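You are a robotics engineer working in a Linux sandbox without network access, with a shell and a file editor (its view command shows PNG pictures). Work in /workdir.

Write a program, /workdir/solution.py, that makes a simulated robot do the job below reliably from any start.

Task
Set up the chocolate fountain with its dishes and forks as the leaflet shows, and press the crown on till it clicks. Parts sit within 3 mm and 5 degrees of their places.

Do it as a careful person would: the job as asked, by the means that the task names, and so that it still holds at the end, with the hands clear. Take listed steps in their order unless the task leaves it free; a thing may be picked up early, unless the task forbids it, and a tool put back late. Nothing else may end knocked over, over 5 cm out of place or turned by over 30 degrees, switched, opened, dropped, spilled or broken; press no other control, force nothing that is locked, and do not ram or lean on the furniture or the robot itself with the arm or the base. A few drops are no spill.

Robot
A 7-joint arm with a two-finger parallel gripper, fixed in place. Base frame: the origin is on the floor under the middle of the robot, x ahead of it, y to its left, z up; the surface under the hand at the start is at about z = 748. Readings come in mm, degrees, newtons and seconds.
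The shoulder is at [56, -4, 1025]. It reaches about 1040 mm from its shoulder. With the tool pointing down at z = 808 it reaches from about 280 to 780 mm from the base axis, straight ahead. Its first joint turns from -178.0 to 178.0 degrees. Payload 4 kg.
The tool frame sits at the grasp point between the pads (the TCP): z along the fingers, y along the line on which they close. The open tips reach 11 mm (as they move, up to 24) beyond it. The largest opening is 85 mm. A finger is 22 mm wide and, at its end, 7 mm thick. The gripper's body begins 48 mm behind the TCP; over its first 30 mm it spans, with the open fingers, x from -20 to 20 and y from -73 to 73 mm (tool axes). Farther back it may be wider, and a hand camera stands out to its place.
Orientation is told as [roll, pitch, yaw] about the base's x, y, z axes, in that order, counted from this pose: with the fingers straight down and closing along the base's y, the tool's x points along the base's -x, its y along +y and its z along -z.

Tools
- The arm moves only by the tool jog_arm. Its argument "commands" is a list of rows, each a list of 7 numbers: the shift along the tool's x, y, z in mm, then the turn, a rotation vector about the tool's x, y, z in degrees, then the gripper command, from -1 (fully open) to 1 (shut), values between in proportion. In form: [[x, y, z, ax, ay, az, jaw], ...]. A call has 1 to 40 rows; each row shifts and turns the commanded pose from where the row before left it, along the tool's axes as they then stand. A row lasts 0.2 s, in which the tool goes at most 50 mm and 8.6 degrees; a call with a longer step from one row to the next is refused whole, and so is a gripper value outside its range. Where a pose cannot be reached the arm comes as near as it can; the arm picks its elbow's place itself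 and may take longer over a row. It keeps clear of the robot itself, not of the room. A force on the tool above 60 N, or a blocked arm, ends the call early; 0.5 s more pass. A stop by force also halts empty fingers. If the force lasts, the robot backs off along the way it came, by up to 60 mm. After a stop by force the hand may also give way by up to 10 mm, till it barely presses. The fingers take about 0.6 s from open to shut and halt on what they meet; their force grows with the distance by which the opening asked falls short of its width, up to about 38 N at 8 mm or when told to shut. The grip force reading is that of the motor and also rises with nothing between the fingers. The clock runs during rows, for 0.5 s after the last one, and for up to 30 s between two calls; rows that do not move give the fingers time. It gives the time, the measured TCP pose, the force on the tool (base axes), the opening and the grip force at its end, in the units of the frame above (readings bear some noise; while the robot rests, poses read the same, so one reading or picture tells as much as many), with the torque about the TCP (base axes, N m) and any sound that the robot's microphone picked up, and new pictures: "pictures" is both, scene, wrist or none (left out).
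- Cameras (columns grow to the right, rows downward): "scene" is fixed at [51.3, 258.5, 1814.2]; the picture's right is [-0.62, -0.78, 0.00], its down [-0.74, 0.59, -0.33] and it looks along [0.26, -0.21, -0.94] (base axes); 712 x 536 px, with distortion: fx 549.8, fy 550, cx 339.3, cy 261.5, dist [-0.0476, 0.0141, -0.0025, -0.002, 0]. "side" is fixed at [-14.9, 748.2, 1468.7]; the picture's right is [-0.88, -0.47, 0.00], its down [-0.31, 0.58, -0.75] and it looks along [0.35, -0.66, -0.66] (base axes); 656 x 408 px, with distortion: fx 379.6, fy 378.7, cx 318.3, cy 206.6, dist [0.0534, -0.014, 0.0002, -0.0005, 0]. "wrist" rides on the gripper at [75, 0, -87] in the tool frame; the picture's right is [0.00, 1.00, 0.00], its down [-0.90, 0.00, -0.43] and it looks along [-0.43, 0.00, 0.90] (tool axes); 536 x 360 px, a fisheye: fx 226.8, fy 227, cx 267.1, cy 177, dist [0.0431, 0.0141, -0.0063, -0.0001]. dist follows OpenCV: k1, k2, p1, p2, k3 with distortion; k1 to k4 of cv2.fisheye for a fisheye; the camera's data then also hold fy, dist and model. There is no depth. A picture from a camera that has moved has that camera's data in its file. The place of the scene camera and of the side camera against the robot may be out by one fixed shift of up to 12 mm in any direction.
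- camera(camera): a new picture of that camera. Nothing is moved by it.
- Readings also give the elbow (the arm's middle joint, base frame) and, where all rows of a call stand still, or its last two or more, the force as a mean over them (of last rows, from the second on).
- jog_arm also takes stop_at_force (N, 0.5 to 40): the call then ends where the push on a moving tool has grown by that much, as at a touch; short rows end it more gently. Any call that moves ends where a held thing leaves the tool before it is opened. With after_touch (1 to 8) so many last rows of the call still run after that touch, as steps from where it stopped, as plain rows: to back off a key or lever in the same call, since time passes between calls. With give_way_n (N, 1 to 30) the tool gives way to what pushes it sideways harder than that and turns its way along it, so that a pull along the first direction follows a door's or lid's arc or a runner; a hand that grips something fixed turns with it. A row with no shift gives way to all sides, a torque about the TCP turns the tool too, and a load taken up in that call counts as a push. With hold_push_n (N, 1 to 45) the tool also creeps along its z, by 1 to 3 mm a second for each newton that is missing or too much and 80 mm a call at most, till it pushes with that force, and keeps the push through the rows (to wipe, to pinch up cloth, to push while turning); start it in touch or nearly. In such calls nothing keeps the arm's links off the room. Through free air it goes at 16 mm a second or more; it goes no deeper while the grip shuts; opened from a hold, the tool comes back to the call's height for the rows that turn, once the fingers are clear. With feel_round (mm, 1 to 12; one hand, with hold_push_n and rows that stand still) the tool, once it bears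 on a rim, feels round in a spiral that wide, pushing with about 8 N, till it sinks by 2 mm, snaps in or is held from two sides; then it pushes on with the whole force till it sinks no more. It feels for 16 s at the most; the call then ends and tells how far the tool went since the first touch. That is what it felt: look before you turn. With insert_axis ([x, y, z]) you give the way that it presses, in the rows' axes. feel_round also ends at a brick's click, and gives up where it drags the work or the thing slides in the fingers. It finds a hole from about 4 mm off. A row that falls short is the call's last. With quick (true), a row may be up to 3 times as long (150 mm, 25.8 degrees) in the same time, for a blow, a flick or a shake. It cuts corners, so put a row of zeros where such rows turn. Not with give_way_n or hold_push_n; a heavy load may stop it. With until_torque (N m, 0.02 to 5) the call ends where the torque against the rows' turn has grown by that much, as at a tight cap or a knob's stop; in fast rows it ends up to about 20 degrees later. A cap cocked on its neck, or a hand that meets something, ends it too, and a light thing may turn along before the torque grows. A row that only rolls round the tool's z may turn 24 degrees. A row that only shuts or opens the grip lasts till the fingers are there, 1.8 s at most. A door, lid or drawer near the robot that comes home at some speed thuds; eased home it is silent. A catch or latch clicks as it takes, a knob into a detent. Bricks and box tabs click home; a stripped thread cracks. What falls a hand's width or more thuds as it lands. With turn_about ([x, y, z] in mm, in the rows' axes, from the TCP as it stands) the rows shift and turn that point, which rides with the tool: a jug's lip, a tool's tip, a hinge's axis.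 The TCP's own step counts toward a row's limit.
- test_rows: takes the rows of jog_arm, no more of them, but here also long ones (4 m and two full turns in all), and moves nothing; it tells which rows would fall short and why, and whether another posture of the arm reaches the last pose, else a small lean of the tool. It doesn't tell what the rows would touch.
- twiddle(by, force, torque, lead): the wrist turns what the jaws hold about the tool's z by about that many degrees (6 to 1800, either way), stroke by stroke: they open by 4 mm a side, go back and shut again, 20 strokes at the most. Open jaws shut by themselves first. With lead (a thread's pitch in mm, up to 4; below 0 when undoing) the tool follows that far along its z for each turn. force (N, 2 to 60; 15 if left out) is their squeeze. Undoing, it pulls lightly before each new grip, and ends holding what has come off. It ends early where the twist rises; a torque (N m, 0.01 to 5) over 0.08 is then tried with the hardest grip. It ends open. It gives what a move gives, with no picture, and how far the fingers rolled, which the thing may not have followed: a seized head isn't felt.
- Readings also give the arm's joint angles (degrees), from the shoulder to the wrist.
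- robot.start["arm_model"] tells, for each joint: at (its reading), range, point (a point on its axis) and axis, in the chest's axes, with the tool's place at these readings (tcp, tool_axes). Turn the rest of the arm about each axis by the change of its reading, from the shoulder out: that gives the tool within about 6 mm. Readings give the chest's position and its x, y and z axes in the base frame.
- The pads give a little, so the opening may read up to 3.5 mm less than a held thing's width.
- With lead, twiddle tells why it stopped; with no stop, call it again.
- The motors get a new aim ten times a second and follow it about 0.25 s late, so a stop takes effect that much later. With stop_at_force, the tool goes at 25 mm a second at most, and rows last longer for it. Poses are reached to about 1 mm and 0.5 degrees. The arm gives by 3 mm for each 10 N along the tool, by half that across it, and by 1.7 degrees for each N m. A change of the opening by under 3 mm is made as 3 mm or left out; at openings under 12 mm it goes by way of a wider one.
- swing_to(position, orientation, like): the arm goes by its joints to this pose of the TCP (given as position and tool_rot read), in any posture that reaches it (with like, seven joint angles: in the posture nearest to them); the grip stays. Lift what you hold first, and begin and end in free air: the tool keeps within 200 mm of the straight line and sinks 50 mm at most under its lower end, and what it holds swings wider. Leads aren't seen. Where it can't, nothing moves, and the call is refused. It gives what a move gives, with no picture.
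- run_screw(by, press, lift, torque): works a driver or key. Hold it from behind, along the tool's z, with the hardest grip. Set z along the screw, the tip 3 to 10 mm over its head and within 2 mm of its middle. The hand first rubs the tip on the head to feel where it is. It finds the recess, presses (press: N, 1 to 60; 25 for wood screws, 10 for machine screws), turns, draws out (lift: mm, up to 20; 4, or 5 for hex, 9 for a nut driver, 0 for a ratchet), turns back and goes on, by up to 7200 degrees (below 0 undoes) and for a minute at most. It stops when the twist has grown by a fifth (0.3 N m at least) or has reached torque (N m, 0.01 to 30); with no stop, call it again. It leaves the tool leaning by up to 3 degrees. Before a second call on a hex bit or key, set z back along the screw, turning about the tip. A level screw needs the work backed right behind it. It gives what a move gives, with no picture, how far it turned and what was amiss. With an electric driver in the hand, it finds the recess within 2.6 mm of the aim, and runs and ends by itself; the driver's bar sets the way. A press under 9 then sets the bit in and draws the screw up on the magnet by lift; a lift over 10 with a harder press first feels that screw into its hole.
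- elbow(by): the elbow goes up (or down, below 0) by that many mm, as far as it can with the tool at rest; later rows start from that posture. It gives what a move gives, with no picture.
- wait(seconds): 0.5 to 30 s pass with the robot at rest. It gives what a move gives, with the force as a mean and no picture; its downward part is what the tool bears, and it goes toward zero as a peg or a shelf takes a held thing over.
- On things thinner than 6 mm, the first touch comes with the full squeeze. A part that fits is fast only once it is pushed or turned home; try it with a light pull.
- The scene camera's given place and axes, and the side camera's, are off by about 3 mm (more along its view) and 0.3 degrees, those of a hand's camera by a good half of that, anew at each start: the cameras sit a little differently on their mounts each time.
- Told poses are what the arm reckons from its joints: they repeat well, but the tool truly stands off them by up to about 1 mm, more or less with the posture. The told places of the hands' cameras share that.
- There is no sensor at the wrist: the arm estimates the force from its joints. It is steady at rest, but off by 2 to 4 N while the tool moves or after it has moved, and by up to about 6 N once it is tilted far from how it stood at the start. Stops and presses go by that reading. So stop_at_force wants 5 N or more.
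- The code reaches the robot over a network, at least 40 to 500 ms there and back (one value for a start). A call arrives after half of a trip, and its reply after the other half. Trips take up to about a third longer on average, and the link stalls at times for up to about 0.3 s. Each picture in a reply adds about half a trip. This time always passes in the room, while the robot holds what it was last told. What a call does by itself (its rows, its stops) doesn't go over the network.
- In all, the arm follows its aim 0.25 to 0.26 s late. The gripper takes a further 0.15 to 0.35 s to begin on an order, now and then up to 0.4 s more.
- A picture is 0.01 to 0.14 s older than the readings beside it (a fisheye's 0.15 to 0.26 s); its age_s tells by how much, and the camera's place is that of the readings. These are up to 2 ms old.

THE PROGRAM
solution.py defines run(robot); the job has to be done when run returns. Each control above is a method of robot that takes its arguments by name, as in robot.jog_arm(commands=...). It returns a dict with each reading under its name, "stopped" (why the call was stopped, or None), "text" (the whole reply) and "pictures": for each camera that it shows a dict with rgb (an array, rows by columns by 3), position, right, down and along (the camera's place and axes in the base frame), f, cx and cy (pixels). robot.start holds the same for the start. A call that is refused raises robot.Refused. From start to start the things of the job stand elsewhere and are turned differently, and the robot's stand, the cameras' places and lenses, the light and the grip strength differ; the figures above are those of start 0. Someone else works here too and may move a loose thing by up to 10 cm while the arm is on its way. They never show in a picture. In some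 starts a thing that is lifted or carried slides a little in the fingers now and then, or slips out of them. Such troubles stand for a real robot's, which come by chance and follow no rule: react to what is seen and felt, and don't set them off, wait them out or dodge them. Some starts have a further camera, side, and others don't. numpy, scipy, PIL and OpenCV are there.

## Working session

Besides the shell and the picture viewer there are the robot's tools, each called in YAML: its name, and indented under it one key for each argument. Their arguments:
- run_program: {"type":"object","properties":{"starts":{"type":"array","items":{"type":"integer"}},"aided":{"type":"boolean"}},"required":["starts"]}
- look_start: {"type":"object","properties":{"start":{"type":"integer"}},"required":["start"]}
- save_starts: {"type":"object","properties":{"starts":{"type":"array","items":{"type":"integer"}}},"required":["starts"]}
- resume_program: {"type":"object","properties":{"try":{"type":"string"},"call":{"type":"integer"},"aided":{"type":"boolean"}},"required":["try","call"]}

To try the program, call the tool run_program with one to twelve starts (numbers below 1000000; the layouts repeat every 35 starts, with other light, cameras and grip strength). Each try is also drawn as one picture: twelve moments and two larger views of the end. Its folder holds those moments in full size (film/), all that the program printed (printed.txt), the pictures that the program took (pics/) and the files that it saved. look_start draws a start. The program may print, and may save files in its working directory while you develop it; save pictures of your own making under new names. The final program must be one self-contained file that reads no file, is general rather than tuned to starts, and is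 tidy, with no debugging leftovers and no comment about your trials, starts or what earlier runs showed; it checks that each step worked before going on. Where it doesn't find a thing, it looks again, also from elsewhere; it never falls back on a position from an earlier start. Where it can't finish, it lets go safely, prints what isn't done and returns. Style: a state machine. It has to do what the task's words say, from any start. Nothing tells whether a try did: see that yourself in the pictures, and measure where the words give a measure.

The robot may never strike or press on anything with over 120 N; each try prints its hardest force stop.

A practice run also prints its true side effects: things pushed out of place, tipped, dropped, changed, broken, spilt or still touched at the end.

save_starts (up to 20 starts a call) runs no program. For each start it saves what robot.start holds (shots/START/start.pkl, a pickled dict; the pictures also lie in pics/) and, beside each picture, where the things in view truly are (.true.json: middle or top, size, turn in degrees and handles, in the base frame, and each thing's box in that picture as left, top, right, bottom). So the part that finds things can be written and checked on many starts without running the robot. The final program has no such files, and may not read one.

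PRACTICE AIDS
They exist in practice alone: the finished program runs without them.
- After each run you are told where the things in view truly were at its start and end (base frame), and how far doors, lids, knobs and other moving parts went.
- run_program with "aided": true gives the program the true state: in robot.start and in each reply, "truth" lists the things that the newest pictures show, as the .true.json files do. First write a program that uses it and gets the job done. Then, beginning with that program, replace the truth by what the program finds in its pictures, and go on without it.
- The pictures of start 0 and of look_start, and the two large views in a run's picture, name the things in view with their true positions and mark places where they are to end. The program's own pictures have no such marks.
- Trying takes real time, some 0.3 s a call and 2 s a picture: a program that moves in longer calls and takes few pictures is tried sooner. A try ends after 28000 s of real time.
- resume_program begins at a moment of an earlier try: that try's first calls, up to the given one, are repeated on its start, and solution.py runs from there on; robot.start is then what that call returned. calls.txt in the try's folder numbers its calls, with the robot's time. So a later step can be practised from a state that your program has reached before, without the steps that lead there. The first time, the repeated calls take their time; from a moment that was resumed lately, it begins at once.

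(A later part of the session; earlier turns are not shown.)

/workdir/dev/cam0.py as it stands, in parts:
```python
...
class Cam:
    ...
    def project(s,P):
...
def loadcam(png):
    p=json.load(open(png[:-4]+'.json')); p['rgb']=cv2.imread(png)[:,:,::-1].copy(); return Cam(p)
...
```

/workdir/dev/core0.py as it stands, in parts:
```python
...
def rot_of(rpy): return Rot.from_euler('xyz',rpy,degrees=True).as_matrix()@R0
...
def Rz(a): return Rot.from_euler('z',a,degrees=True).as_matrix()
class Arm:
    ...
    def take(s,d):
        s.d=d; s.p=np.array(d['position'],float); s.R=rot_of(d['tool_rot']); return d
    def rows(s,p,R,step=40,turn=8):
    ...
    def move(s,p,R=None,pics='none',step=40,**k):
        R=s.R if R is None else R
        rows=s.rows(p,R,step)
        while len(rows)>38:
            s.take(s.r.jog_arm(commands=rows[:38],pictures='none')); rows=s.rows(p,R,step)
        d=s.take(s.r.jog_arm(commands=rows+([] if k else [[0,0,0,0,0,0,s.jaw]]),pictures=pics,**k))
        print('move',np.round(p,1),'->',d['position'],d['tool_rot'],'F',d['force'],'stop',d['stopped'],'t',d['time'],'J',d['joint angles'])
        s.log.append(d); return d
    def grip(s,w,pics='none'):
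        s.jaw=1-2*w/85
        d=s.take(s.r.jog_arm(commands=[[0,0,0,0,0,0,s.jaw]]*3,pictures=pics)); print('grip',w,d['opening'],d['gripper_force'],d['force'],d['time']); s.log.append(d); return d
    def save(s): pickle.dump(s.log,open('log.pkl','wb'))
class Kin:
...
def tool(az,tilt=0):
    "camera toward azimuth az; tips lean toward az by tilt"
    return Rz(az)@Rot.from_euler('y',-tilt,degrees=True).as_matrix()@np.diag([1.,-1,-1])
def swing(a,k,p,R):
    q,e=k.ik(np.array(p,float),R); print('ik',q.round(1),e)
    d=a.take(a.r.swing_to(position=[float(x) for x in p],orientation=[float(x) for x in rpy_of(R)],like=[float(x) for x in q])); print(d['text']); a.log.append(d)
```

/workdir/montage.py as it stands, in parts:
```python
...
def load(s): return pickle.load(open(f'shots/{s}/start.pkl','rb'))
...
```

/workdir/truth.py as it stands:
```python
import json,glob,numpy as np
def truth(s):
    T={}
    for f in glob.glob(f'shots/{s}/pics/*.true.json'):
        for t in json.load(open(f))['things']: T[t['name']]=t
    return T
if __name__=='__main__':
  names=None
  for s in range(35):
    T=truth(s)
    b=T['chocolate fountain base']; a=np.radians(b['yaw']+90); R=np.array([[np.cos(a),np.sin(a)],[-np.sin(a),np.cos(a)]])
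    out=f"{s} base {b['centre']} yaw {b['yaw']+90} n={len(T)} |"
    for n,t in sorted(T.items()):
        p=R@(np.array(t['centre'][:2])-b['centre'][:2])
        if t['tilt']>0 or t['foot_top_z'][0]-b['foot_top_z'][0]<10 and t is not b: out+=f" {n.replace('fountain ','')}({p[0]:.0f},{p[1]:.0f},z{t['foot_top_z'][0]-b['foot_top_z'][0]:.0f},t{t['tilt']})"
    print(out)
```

View /workdir/v/a.jpg

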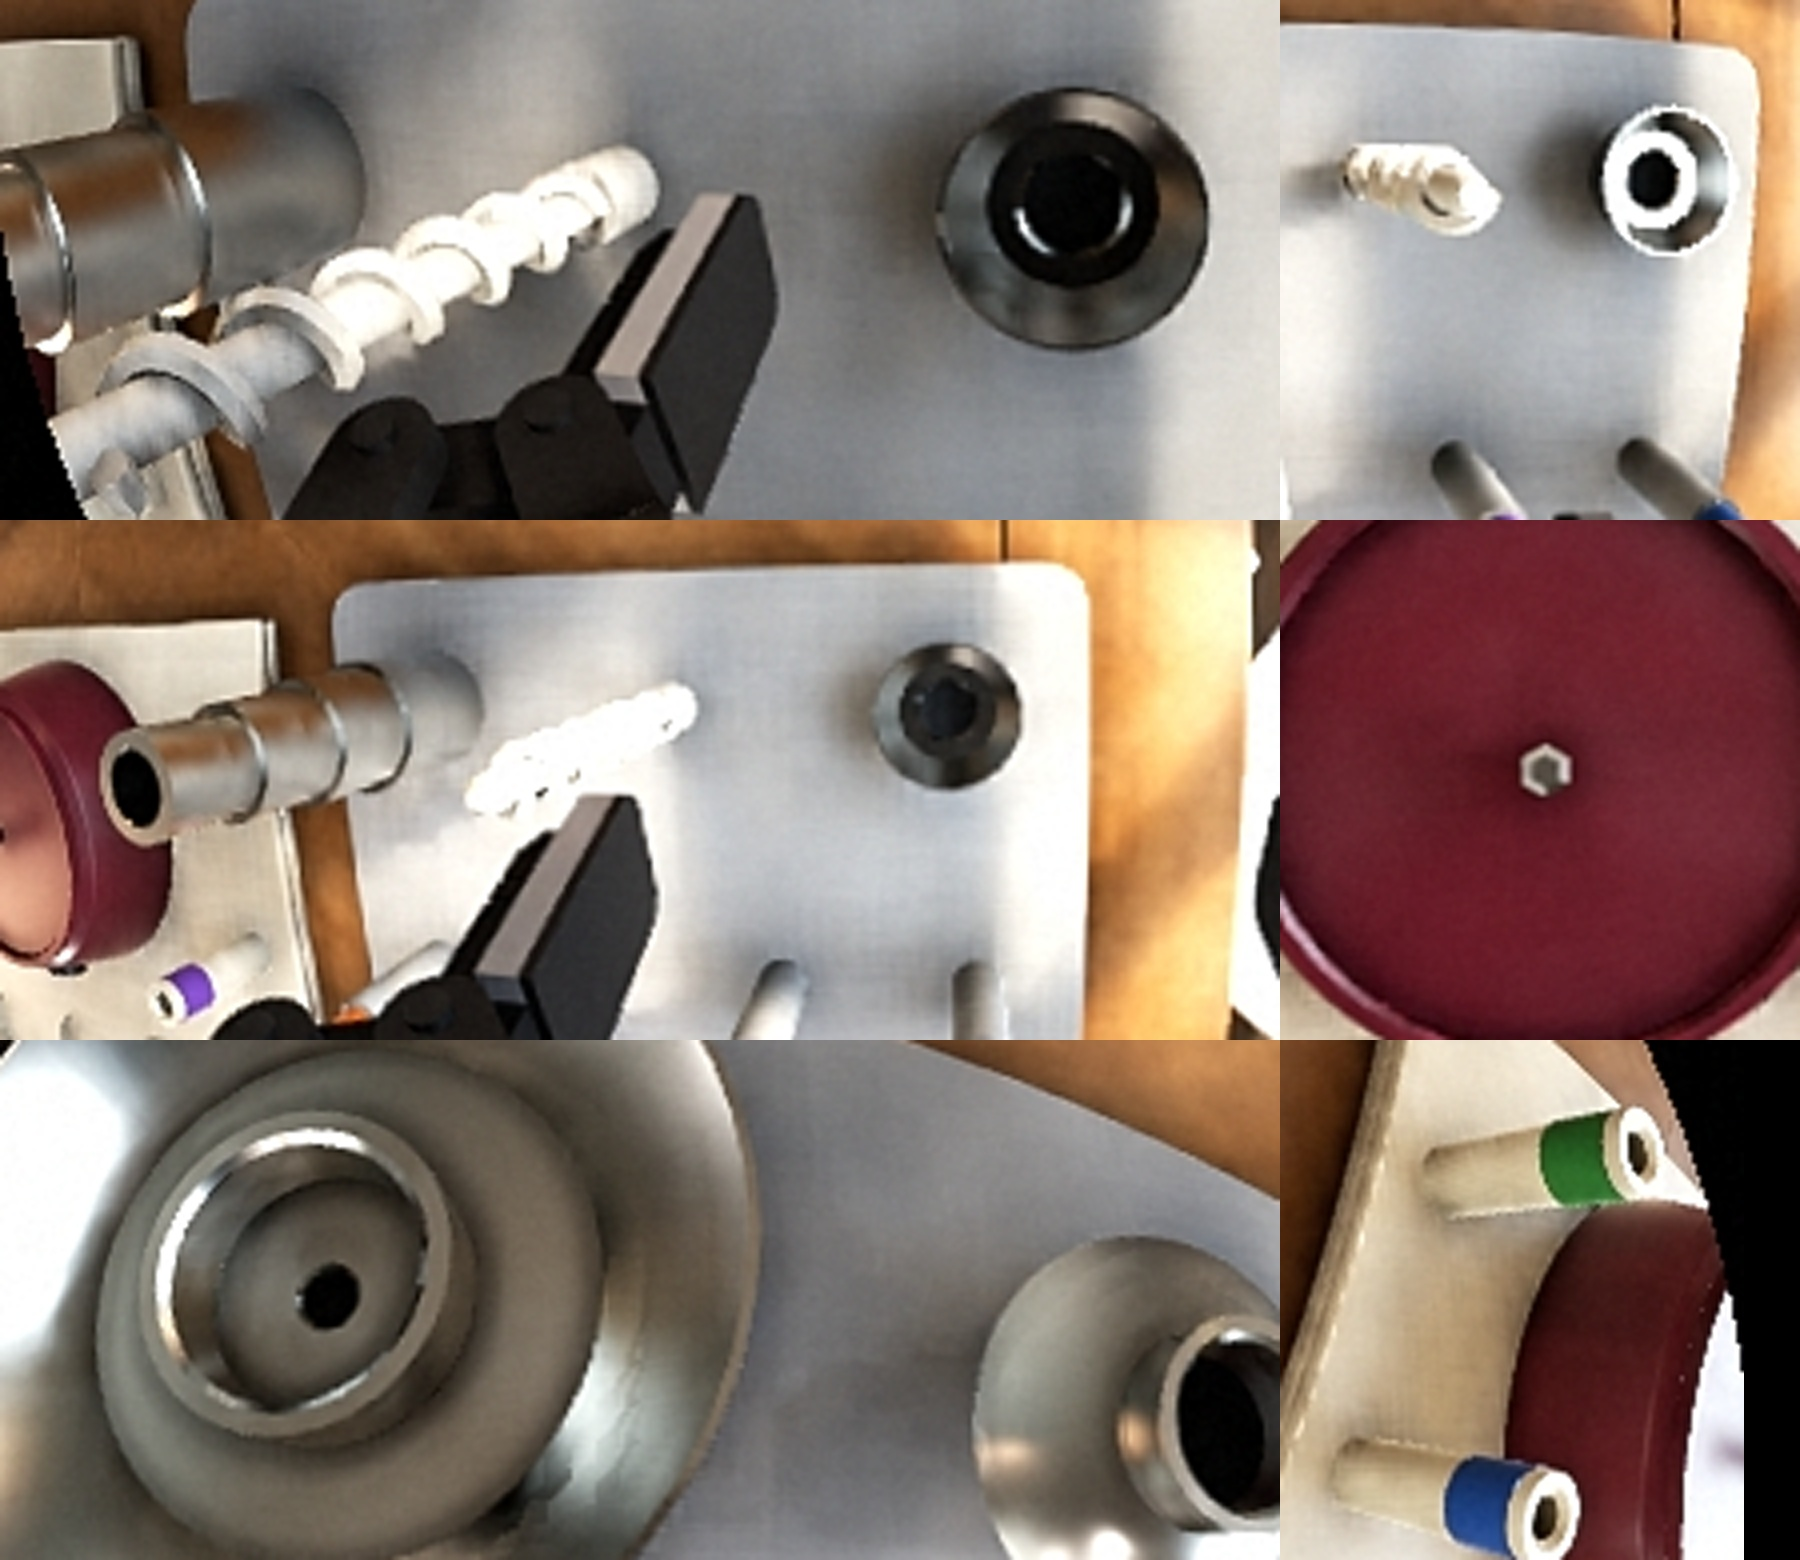

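```bash
cd /workdir; cat > dev/meas.py <<'E'
import sys; sys.path.insert(0,'/workdir/dev')
from cam0 import *
from core0 import Rz
from scipy.spatial.transform import Rotation as Rot
from scipy.optimize import least_squares
from scipy.ndimage import map_coordinates
import copy
np.set_printoptions(precision=2,suppress=True,linewidth=150)
def corrected(c,m):
    d=copy.copy(c); d.pos=c.pos+m[:3]@c.M; d.M=Rot.from_rotvec(np.radians(m[3:])).as_matrix().T@c.M; return d
def circ(c,r,n=48):
    a=np.arange(n)*2*np.pi/n
    return c+r*np.stack([np.cos(a),np.sin(a),0*a],1),np.stack([-np.sin(a),np.cos(a),0*a],1)
def edges(c,P,T,w):
    if not hasattr(c,'g'): c.g=cv2.GaussianBlur(np.sqrt(c.rgb.astype(np.float32)/255),(0,0),.6)
    uv=c.project(P); t=c.project(P+T*.1)-uv; t/=np.linalg.norm(t,axis=1,keepdims=True); n=np.stack([t[:,1],-t[:,0]],1)
    s=np.arange(-w-.5,w+.51,.25); q=(uv[:,None]+n[:,None]*s[None,:,None]).astype(np.float32)
    I=np.stack([map_coordinates(c.g[...,k],[q[...,1],q[...,0]],order=1) for k in range(3)],-1)
    G=np.linalg.norm(I[:,4:]-I[:,:-4],axis=-1); s=s[2:-2]
    j=G.argmax(1); ok=(j>0)&(j<len(s)-1)&(G.max(1)>.02)&(uv[:,0]>3)&(uv[:,0]<532)&(uv[:,1]>3)&(uv[:,1]<356)&(I.min(-1).max(1)>.2)
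    W=np.maximum(G-.8*G.max(1,keepdims=True),0)+1e-9; off=(W*s).sum(1)/W.sum(1)
    return uv+n*off[:,None],n,ok
def solve(cams,build,par,fixed=(),iters=(3,2.5,2,1.5,1.5)):
    keys=[k for k in par if k not in fixed]
    for w in iters:
        C={n:corrected(c,np.array([par['m%d'%i] for i in range(6)])) for n,c in cams.items()}
        E=[edges(C[n],P,T,w) for n,P,T in build(par)]
        def res(x):
            p=dict(par); p.update(zip(keys,x)); m=np.array([p['m%d'%i] for i in range(6)])
            C={n:corrected(c,m) for n,c in cams.items()}
            return np.concatenate([((C[n].project(P)-e)*nn).sum(1)[ok] for (n,P,T),(e,nn,ok) in zip(build(p),E)]+[m/[4,4,4,.4,.4,.4],(x-[par[k] for k in keys])*.02])
        r=least_squares(res,[par[k] for k in keys],loss='cauchy',f_scale=.5,max_nfev=12); par.update(zip(keys,r.x))
    print('rms',np.median(np.abs(r.fun)),{k:round(float(v),2) for k,v in par.items()})
    return par
def draw(cams,build,par,out,sc=3):
    m=np.array([par['m%d'%i] for i in range(6)]); ims={}
    for n,P,T in build(par):
        im=ims.setdefault(n,cv2.resize(cams[n].rgb[:,:,::-1],None,fx=sc,fy=sc,interpolation=cv2.INTER_CUBIC))
        for u in corrected(cams[n],m).project(P): cv2.circle(im,tuple(((u+.5)*sc-.5).round().astype(int)),1,(0,255,0),-1)
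    return ims
E
cat > t7.py <<'E'
import sys; sys.path.insert(0,'dev')
from meas import *
cams={n:loadcam(f'runs/004_start14/pics/{n:03d}_wrist.png') for n in [3,4,5,6,7,9,10,11,12,15,16,18,20,22,23,27]}
par=dict(x=370,y=424,yaw=45,z=748,rx=-84,rs=64,rr=25,rz=13,hx1=-10,hx2=64,hy=108,hz=69,hr=8.5,hi=4.5,ax=40,br=56,bz=62,bi=52,**{'m%d'%i:0 for i in range(6)})
def build(p):
    R=Rz(p['yaw']); O=np.array([p['x'],p['y'],p['z']]); W=lambda *v:O+R@v; out=[]
    for n in (3,4,5,6,16,15):
        for k in (-1.5,-.5,.5,1.5): 
            if (n,k) not in ((16,1.5),(15,-1.5)): out.append((n,*circ(W(p['rx'],k*p['rs'],p['rz']),p['rr'])))
    for n,hs in {3:'gbpo',4:'gbpo',6:'bp',11:'gb',16:'po',20:'po',15:'gb'}.items():
        for h in hs:
            c=W(p['hx2'] if h in 'go' else p['hx1'],p['hy']*(1 if h in 'gb' else -1),p['hz'])
            out+=[(n,*circ(c,p['hr'],24)),(n,*circ(c,p['hi'],24))]
    for n in (3,4,6,20,16): out+=[(n,*circ(W(p['ax'],0,p['bz']),p['br'])),(n,*circ(W(p['ax'],0,p['bz']),p['bi']))]
    return out
solve(cams,build,par,fixed=('z','ax'),iters=(5,4,3,2,2,1.5,1.5))
pickle.dump(par,open('v/par14.pkl','wb'))
ims=draw(cams,build,par,0,2); cv2.imwrite('v/a.jpg',np.vstack([np.hstack([ims[3],ims[4]]),np.hstack([ims[6],ims[20]])]))
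E
python3 t7.py
```

```text
rms 0.21383892576895053 {'x': 370.04, 'y': 423.51, 'yaw': 45.04, 'z': 748.0, 'rx': -85.58, 'rs': 63.98, 'rr': 22.47, 'rz': 17.83, 'hx1': -12.01, 'hx2': 61.85, 'hy': 107.81, 'hz': 72.12, 'hr': 9.43, 'hi': 3.83, 'ax': 40.0, 'br': 57.05, 'bz': 63.03, 'bi': 51.01, 'm0': 0.1, 'm1': 3.55, 'm2': -1.92, 'm3': 0.18, 'm4': -0.19, 'm5': 0.13}
```

View /workdir/v/a.jpg

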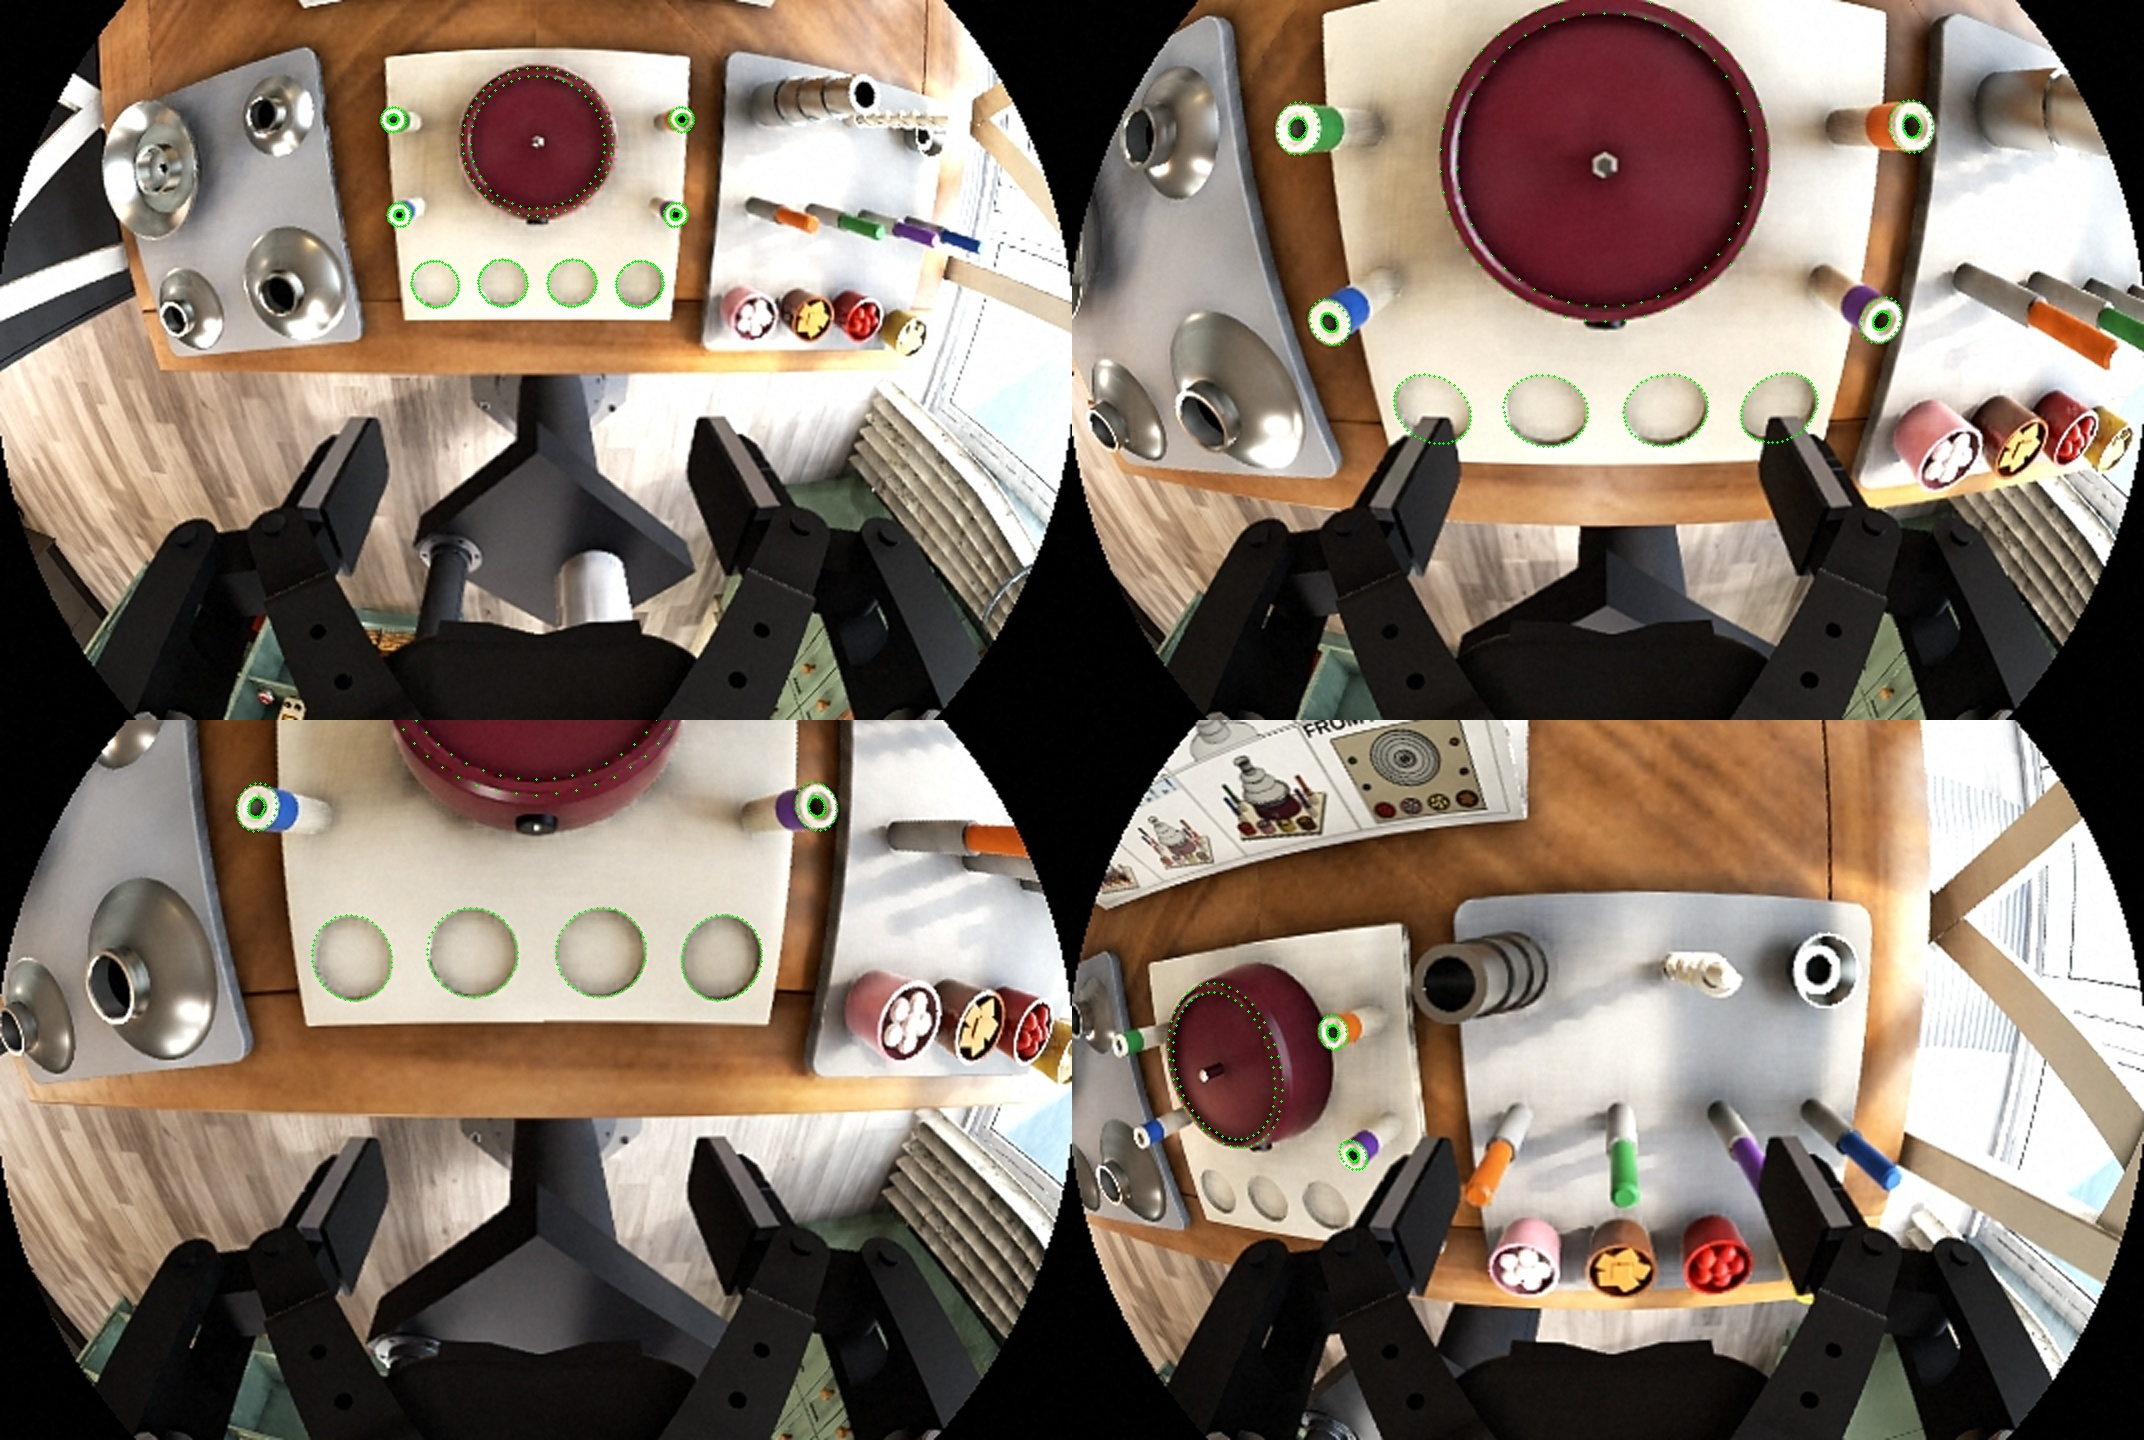

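```bash
cd /workdir; cat > t8.py <<'E'
import sys; sys.path.insert(0,'dev')
from meas import *
from core0 import rot_of
from truth import truth
log=pickle.load(open('runs/004_start14/log.pkl','rb'))
for d in log[:9]:
    if 'wrist' in d.get('pictures',{}):
        c=Cam(d['pictures']['wrist']); R=rot_of(d['tool_rot']); print((c.pos-d['position'])@R,(c.M@R).ravel().round(4)*100)
cams={n:loadcam(f'runs/004_start14/pics/{n:03d}_wrist.png') for n in [3,4,5,6,7,9,10,11,12,14,15,16,18,20,22,23,27]}
par=pickle.load(open('v/par14.pkl','rb')); T=truth(14)
parts={'basin':('fountain basin',[7,9,10],dict(rim=(70,30),co=(24,20),ci=(20.5,19),hole=(5,4),floor=(45,4))),
'lt':('large fountain tier',[11,12,15,7],dict(rim=(60,1),co=(22,33),ci=(19,33))),
'mt':('middle fountain tier',[11,12,15,7],dict(rim=(49,1),co=(19,30),ci=(16,30))),
'st':('small fountain tier',[7,9,10,4],dict(rim=(38,1),co=(17,27),ci=(14,27))),
'tw':('fountain tower',[20,22,27,3],dict(co=(13,136),ci=(9,136))),
'cr':('fountain crown',[20,22,23,27,16],dict(rim=(21,24),ri=(19,24),ci=(7,13))),
'sd':('strawberry dish',[16,18,20,6],dict(rim=(24,36),ri=(21,36))),
'fd':('fudge dish',[16,18,20,6],dict(rim=(24,36),ri=(21,36))),
'md':('marshmallow dish',[16,18,20,6,5],dict(rim=(24,36),ri=(21,36))),
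'gf':('green dipping fork',[16,20,27],dict(co=(6,105))),
}
fixed=['ax','rz']
for k,(n,v,cs) in parts.items():
    par[k+'x'],par[k+'y']=T[n]['centre'][:2]
    for c,(r,z) in cs.items(): par[k+c+'r']=r; par[k+c+'z']=z
fixed=['ax','z','ltcoz','mtcoz','stcoz','twcoz','basinrimz','crrimz','gfcoz']
src=open('t7.py').read(); exec(src[src.index('def build'):src.index('solve(')]); tray=build
def build(p):
    out=tray(p)
    for k,(n,v,cs) in parts.items():
        for c in cs:
            P=circ(np.array([p[k+'x'],p[k+'y'],760+p[k+c+'z']]),p[k+c+'r'],32)
            out+=[(i,*P) for i in v]
    return out
solve(cams,build,par,fixed=fixed,iters=(4,3,2,1.5))
pickle.dump(par,open('v/par14b.pkl','wb'))
ims=draw(cams,build,par,0,2); cv2.imwrite('v/a.jpg',np.vstack([np.hstack([ims[10],ims[11]]),np.hstack([ims[18],ims[20]])]))
E
time python3 t8.py
```

```text
[ 75.38   0.26 -87.8 ] [  0.06 100.    -0.04 -90.22   0.04 -43.14 -43.14   0.06  90.22]
[ 75.32  -0.04 -87.67] [  0.18 100.    -0.03 -90.22   0.15 -43.13 -43.13   0.11  90.22]
[ 75.37   0.13 -87.63] [  0.2  100.    -0.05 -90.21   0.17 -43.15 -43.15   0.13  90.21]
[ 75.29   0.19 -87.63] [  0.04 100.    -0.03 -90.22   0.02 -43.13 -43.13   0.04  90.22]
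[ 75.63  -0.08 -87.65] [  0.08 100.    -0.06 -90.25   0.05 -43.07 -43.07   0.09  90.25]
[ 75.55   0.23 -87.46] [  0.07 100.     0.03 -90.21   0.08 -43.16 -43.16   0.    90.21]
[ 75.67   0.24 -87.8 ] [  0.19 100.     0.04 -90.21   0.18 -43.15 -43.15   0.05  90.21]
[ 75.39   0.16 -87.57] [  0.14 100.    -0.06 -90.23   0.1  -43.11 -43.11   0.12  90.23]
rms 0.27384117958044385 {'x': 369.57, 'y': 423.93, 'yaw': 45.03, 'z': 748.0, 'rx': -85.66, 'rs': 63.97, 'rr': 22.47, 'rz': 15.54, 'hx1': -12.03, 'hx2': 61.86, 'hy': 107.8, 'hz': 69.82, 'hr': 9.46, 'hi': 3.82, 'ax': 40.0, 'br': 57.13, 'bz': 60.52, 'bi': 51.09, 'm0': -0.61, 'm1': 2.58, 'm2': 0.16, 'm3': 0.16, 'm4': -0.18, 'm5': 0.14, 'basinx': 135.92, 'basiny': 736.32, 'basinrimr': 69.19, 'basinrimz': 30.0, 'basincor': 21.18, 'basincoz': 19.16, 'basincir': 21.18, 'basinciz': 19.16, 'basinholer': 5.09, 'basinholez': 1.3, 'basinfloorr': 47.54, 'basinfloorz': 1.96, 'ltx': 137.86, 'lty': 539.21, 'ltrimr': 60.39, 'ltrimz': -0.55, 'ltcor': 18.12, 'ltcoz': 33.0, 'ltcir': 18.31, 'ltciz': 32.0, 'mtx': 18.72, 'mty': 628.1, 'mtrimr': 48.85, 'mtrimz': 0.45, 'mtcor': 15.7, 'mtcoz': 30.0, 'mtcir': 15.7, 'mtciz': 29.8, 'stx': 259.7, 'sty': 653.0, 'strimr': 37.78, 'strimz': 1.65, 'stcor': 13.36, 'stcoz': 27.0, 'stcir': 13.34, 'stciz': 27.3, 'twx': 581.07, 'twy': 338.73, 'twcor': 11.87, 'twcoz': 136.0, 'twcir': 8.48, 'twciz': 138.1, 'crx': 709.28, 'cry': 212.78, 'crrimr': 21.48, 'crrimz': 24.0, 'crrir': 21.54, 'crriz': 26.87, 'crcir': 8.5, 'crciz': 12.68, 'sdx': 531.93, 'sdy': 113.49, 'sdrimr': 21.26, 'sdrimz': 37.39, 'sdrir': 21.26, 'sdriz': 37.39, 'fdx': 483.64, 'fdy': 161.17, 'fdrimr': 20.42, 'fdrimz': 35.86, 'fdrir': 20.35, 'fdriz': 35.5, 'mdx': 437.73, 'mdy': 206.79, 'mdrimr': 20.97, 'mdrimz': 37.85, 'mdrir': 20.83, 'mdriz': 37.66, 'gfx':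 555.18, 'gfy': 231.76, 'gfcor': 6.34, 'gfcoz': 105.0}
real	0m36.793s
user	0m35.235s
sys	0m0.377s
```

View /workdir/v/a.jpg

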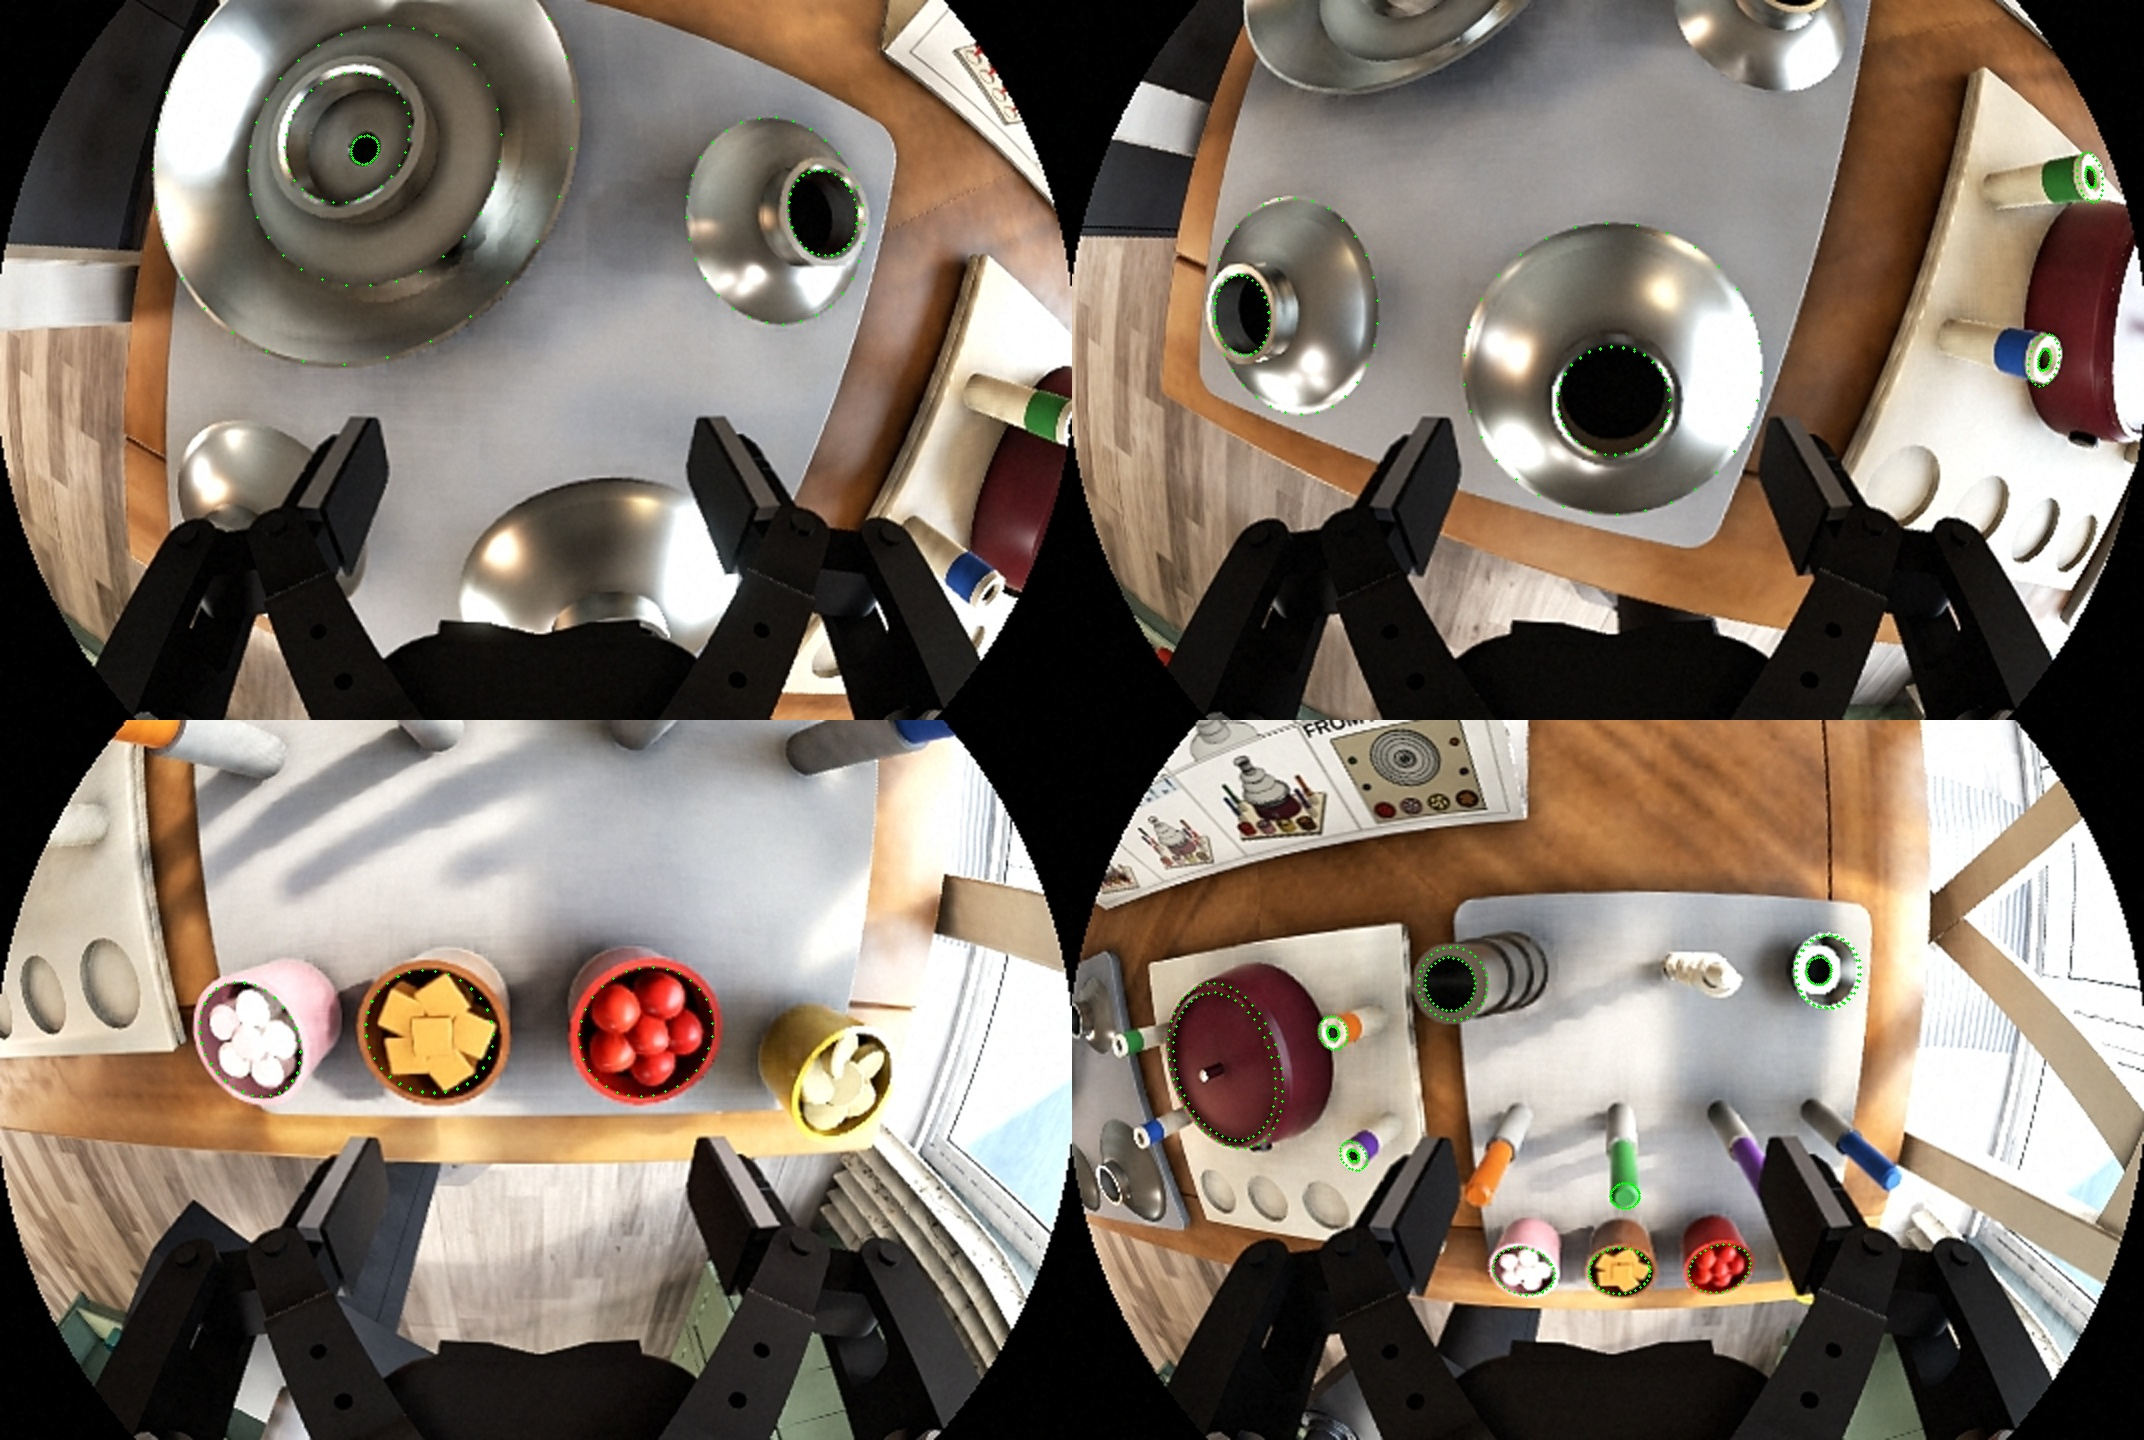

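```bash
cd /workdir; cat dev/core0.py > solution.py; cat >> solution.py <<'E'
def run(robot):
    a=Arm(robot); k=Kin(robot.start)
    T={t['name']:t for t in robot.start['truth']}
    b=T['chocolate fountain base']; Y=b['yaw']+90; O=np.array([*b['centre'][:2],748.])
    W=lambda x,y,z: O+Rz(Y)@[x,y,z]
    swing(a,k,W(-40,0,330),tool(Y,0))
    def j(rows,**kw):
        p0=a.p; R=a.R
        d=a.take(robot.jog_arm(commands=[list(map(float,r))+[a.jaw] for r in rows],pictures='none',**kw)); print(np.sum(rows,0),len(rows),'moved',((a.p-p0)@R).round(2),Rot.from_matrix(R.T@a.R).as_rotvec(degrees=True).round(2),d['position'],d['force'],d['time'])
    Z=[0]*6
    for i in range(4): j([Z])
    for i in range(6): j([[.3,0,0,0,0,0]])
    for i in range(3): j([[-1,0,0,0,0,0]])
    for i in range(3): j([[0,1,0,0,0,0]])
    for i in range(3): j([[0,0,0,0,.5,0]])
    for i in range(3): j([[0,0,0,0,-.5,0]])
    for s in (1,-1,1,-1):
        j([[30*s,0,0,0,0,0]]*2); j([Z]); j([Z])
    for s in (1,-1,1,-1):
        j([[10*s,0,0,0,0,0]]*6+[Z]*3); j([Z])
    for s in (1,-1,1,-1):
        j([[0,0,5*s,0,0,0]]*6); j([Z])
    for s in (1,-1,1,-1):
        j([[0,0,2*s,0,0,0]]*10,stop_at_force=8)
    for w in (70,60,50,40,30,20,10,0,30,85):
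        a.grip(w,'wrist' if w in (50,30,10) else 'none')
    print(robot.test_rows(commands=[[0,0,100,0,0,0,-1],[900,0,0,0,0,0,-1]]))
    a.move(W(-100,-30,230),tool(Y-90,0),'both')
    a.take(robot.camera(camera='side'))
    a.save()
E
sed -i 's/    a.take(robot.camera(camera=.side.))/    print({k:(v if k!="pictures" else list(v)) for k,v in robot.camera(camera="side").items() if k!="truth"})/' solution.py
```

```text
(no output)
```

run_program:
  starts: [14]
  aided: true

```text
start 14: the program ran to its end; ended at 84 s after 68 calls; force stops 0; side effects: none; picture: runs/005_start14/film.png
truly, at the start (base frame, mm): chocolate fountain base middle [370.0, 424.0, 786.0], turned -45.0 degrees; fountain basin middle [136.0, 737.0, 775.0], turned -41.0 degrees; spiral auger middle [646.0, 276.0, 825.0], turned -45.0 degrees; fountain tower middle [582.0, 339.0, 828.0], turned -45.0 degrees; large fountain tier middle [138.0, 540.0, 776.0], turned -41.0 degrees; middle fountain tier middle [20.0, 629.0, 775.0], turned -41.0 degrees; small fountain tier middle [260.0, 654.0, 773.0], turned -41.0 degrees; strawberry dish middle [533.0, 114.0, 780.0], turned -45.0 degrees; marshmallow dish middle [439.0, 207.0, 780.0], turned -45.0 degrees; banana dish middle [576.0, 44.0, 780.0], turned -151.0 degrees; fudge dish middle [486.0, 160.0, 780.0], turned -45.0 degrees; blue dipping fork middle [650.0, 139.0, 814.0], turned -45.0 degrees; green dipping fork middle [556.0, 232.0, 814.0], turned -45.0 degrees; orange dipping fork middle [509.0, 278.0, 814.0], turned -45.0 degrees; purple dipping fork middle [603.0, 185.0, 814.0], turned -45.0 degrees; fountain crown middle [710.0, 213.0, 772.0], turned -45.0 degrees
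truly, at the end (base frame, mm): chocolate fountain base middle [370.0, 424.0, 786.0], turned -45.0 degrees; fountain basin middle [136.0, 737.0, 775.0], turned -41.0 degrees; spiral auger middle [646.0, 276.0, 825.0], turned -45.0 degrees; fountain tower middle [582.0, 339.0, 828.0], turned -45.0 degrees; large fountain tier middle [138.0, 540.0, 776.0], turned -41.0 degrees; middle fountain tier middle [20.0, 629.0, 775.0], turned -41.0 degrees; small fountain tier middle [260.0, 654.0, 773.0], turned -41.0 degrees; strawberry dish middle [533.0, 114.0, 780.0], turned -45.0 degrees; marshmallow dish middle [439.0, 207.0, 780.0], turned -45.0 degrees; banana dish middle [576.0, 44.0, 780.0], turned -151.0 degrees; fudge dish middle [486.0, 160.0, 780.0], turned -45.0 degrees; blue dipping fork middle [650.0, 139.0, 814.0], turned -45.0 degrees; green dipping fork middle [556.0, 232.0, 814.0], turned -45.0 degrees; orange dipping fork middle [509.0, 278.0, 814.0], turned -45.0 degrees; purple dipping fork middle [603.0, 185.0, 814.0], turned -45.0 degrees; fountain crown middle [710.0, 213.0, 772.0], turned -45.0 degrees
, 76.0], 'yaw': -45.0, 'tilt': 0, 'foot_top_z': [748.0, 824.0]}, {'name': 'fountain basin', 'centre': [136.0, 737.0, 775.0], 'size': [140.0, 136.0, 30.0], 'yaw': -41.0, 'tilt': 0, 'foot_top_z': [760.0, 790.0]}, {'name': 'spiral auger', 'centre': [646.0, 276.0, 825.0], 'size': [16.0, 16.0, 130.0], 'yaw': -45.0, 'tilt': 0, 'foot_top_z': [760.0, 890.0]}, {'name': 'fountain tower', 'centre': [582.0, 339.0, 828.0], 'size': [41.0, 39.0, 136.0], 'yaw': -45.0, 'tilt': 0, 'foot_top_z': [760.0, 896.0]}, {'name': 'large fountain tier', 'centre': [138.0, 540.0, 776.0], 'size': [120.0, 114.0, 33.0], 'yaw': -41.0, 'tilt': 0, 'foot_top_z': [760.0, 793.0]}, {'name':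 'middle fountain tier', 'centre': [20.0, 629.0, 775.0], 'size': [98.0, 93.0, 30.0], 'yaw': -41.0, 'tilt': 0, 'foot_top_z': [760.0, 790.0]}, {'name': 'small fountain tier', 'centre': [260.0, 654.0, 773.0], 'size': [76.0, 72.0, 27.0], 'yaw': -41.0, 'tilt': 0, 'foot_top_z': [760.0, 787.0]}, {'name': 'strawberry dish', 'centre': [533.0, 114.0, 780.0], 'size': [48.0, 48.0, 41.0], 'yaw': -45.0, 'tilt': 0, 'foot_top_z': [760.0, 801.0]}, {'name': 'marshmallow dish', 'centre': [439.0, 207.0, 780.0], 'size': [48.0, 48.0, 41.0], 'yaw': -45.0, 'tilt': 0, 'foot_top_z': [760.0, 801.0]}, {'name': 'banana dish', 'centre': [576.0, 44.0, 780.0], 'size': [48.0, 48.0, 41.0], 'yaw': -151.0, 'tilt': 0, 'foot_top_z': [760.0, 801.0]}, {'name': 'fudge dish', 'centre': [486.0, 160.0, 780.0], 'size': [48.0, 48.0, 41.0], 'yaw': -45.0, 'tilt': 0, 'foot_top_z': [760.0, 801.0]}, {'name': 'blue dipping fork', 'centre': [650.0, 139.0, 814.0], 'size': [13.0, 13.0, 102.0], 'yaw': -45.0, 'tilt': 0, 'foot_top_z': [763.0, 865.0]}, {'name': 'green dipping fork', 'centre': [556.0, 232.0, 814.0], 'size': [13.0, 13.0, 102.0], 'yaw': -45.0, 'tilt': 0, 'foot_top_z': [763.0, 865.0]}, {'name': 'orange dipping fork', 'centre': [509.0, 278.0, 814.0], 'size': [13.0, 13.0, 102.0], 'yaw': -45.0, 'tilt': 0, 'foot_top_z': [763.0, 865.0]}, {'name': 'purple dipping fork', 'centre': [603.0, 185.0, 814.0], 'size': [13.0, 13.0, 102.0], 'yaw': -45.0, 'tilt': 0, 'foot_top_z': [763.0, 865.0]}, {'name': 'fountain crown', 'centre': [710.0, 213.0, 772.0], 'size': [42.0, 42.0, 24.0], 'yaw': -45.0, 'tilt': 0, 'foot_top_z': [760.0, 784.0]}], 'pictures': {}}
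move [320.5 332.1 978. ] -> [320.9, 331.2, 978.4] [0.0, -0.1, 134.8] F [-0.3, 1.1, -0.2] stop None t 84.1 J [63.2, 19.2, 15.7, 96.6, -5.7, 65.0, -91.0]
{'stopped': None, 'text': 'taken', 'taken': '', 'pictures': ['side']}
```

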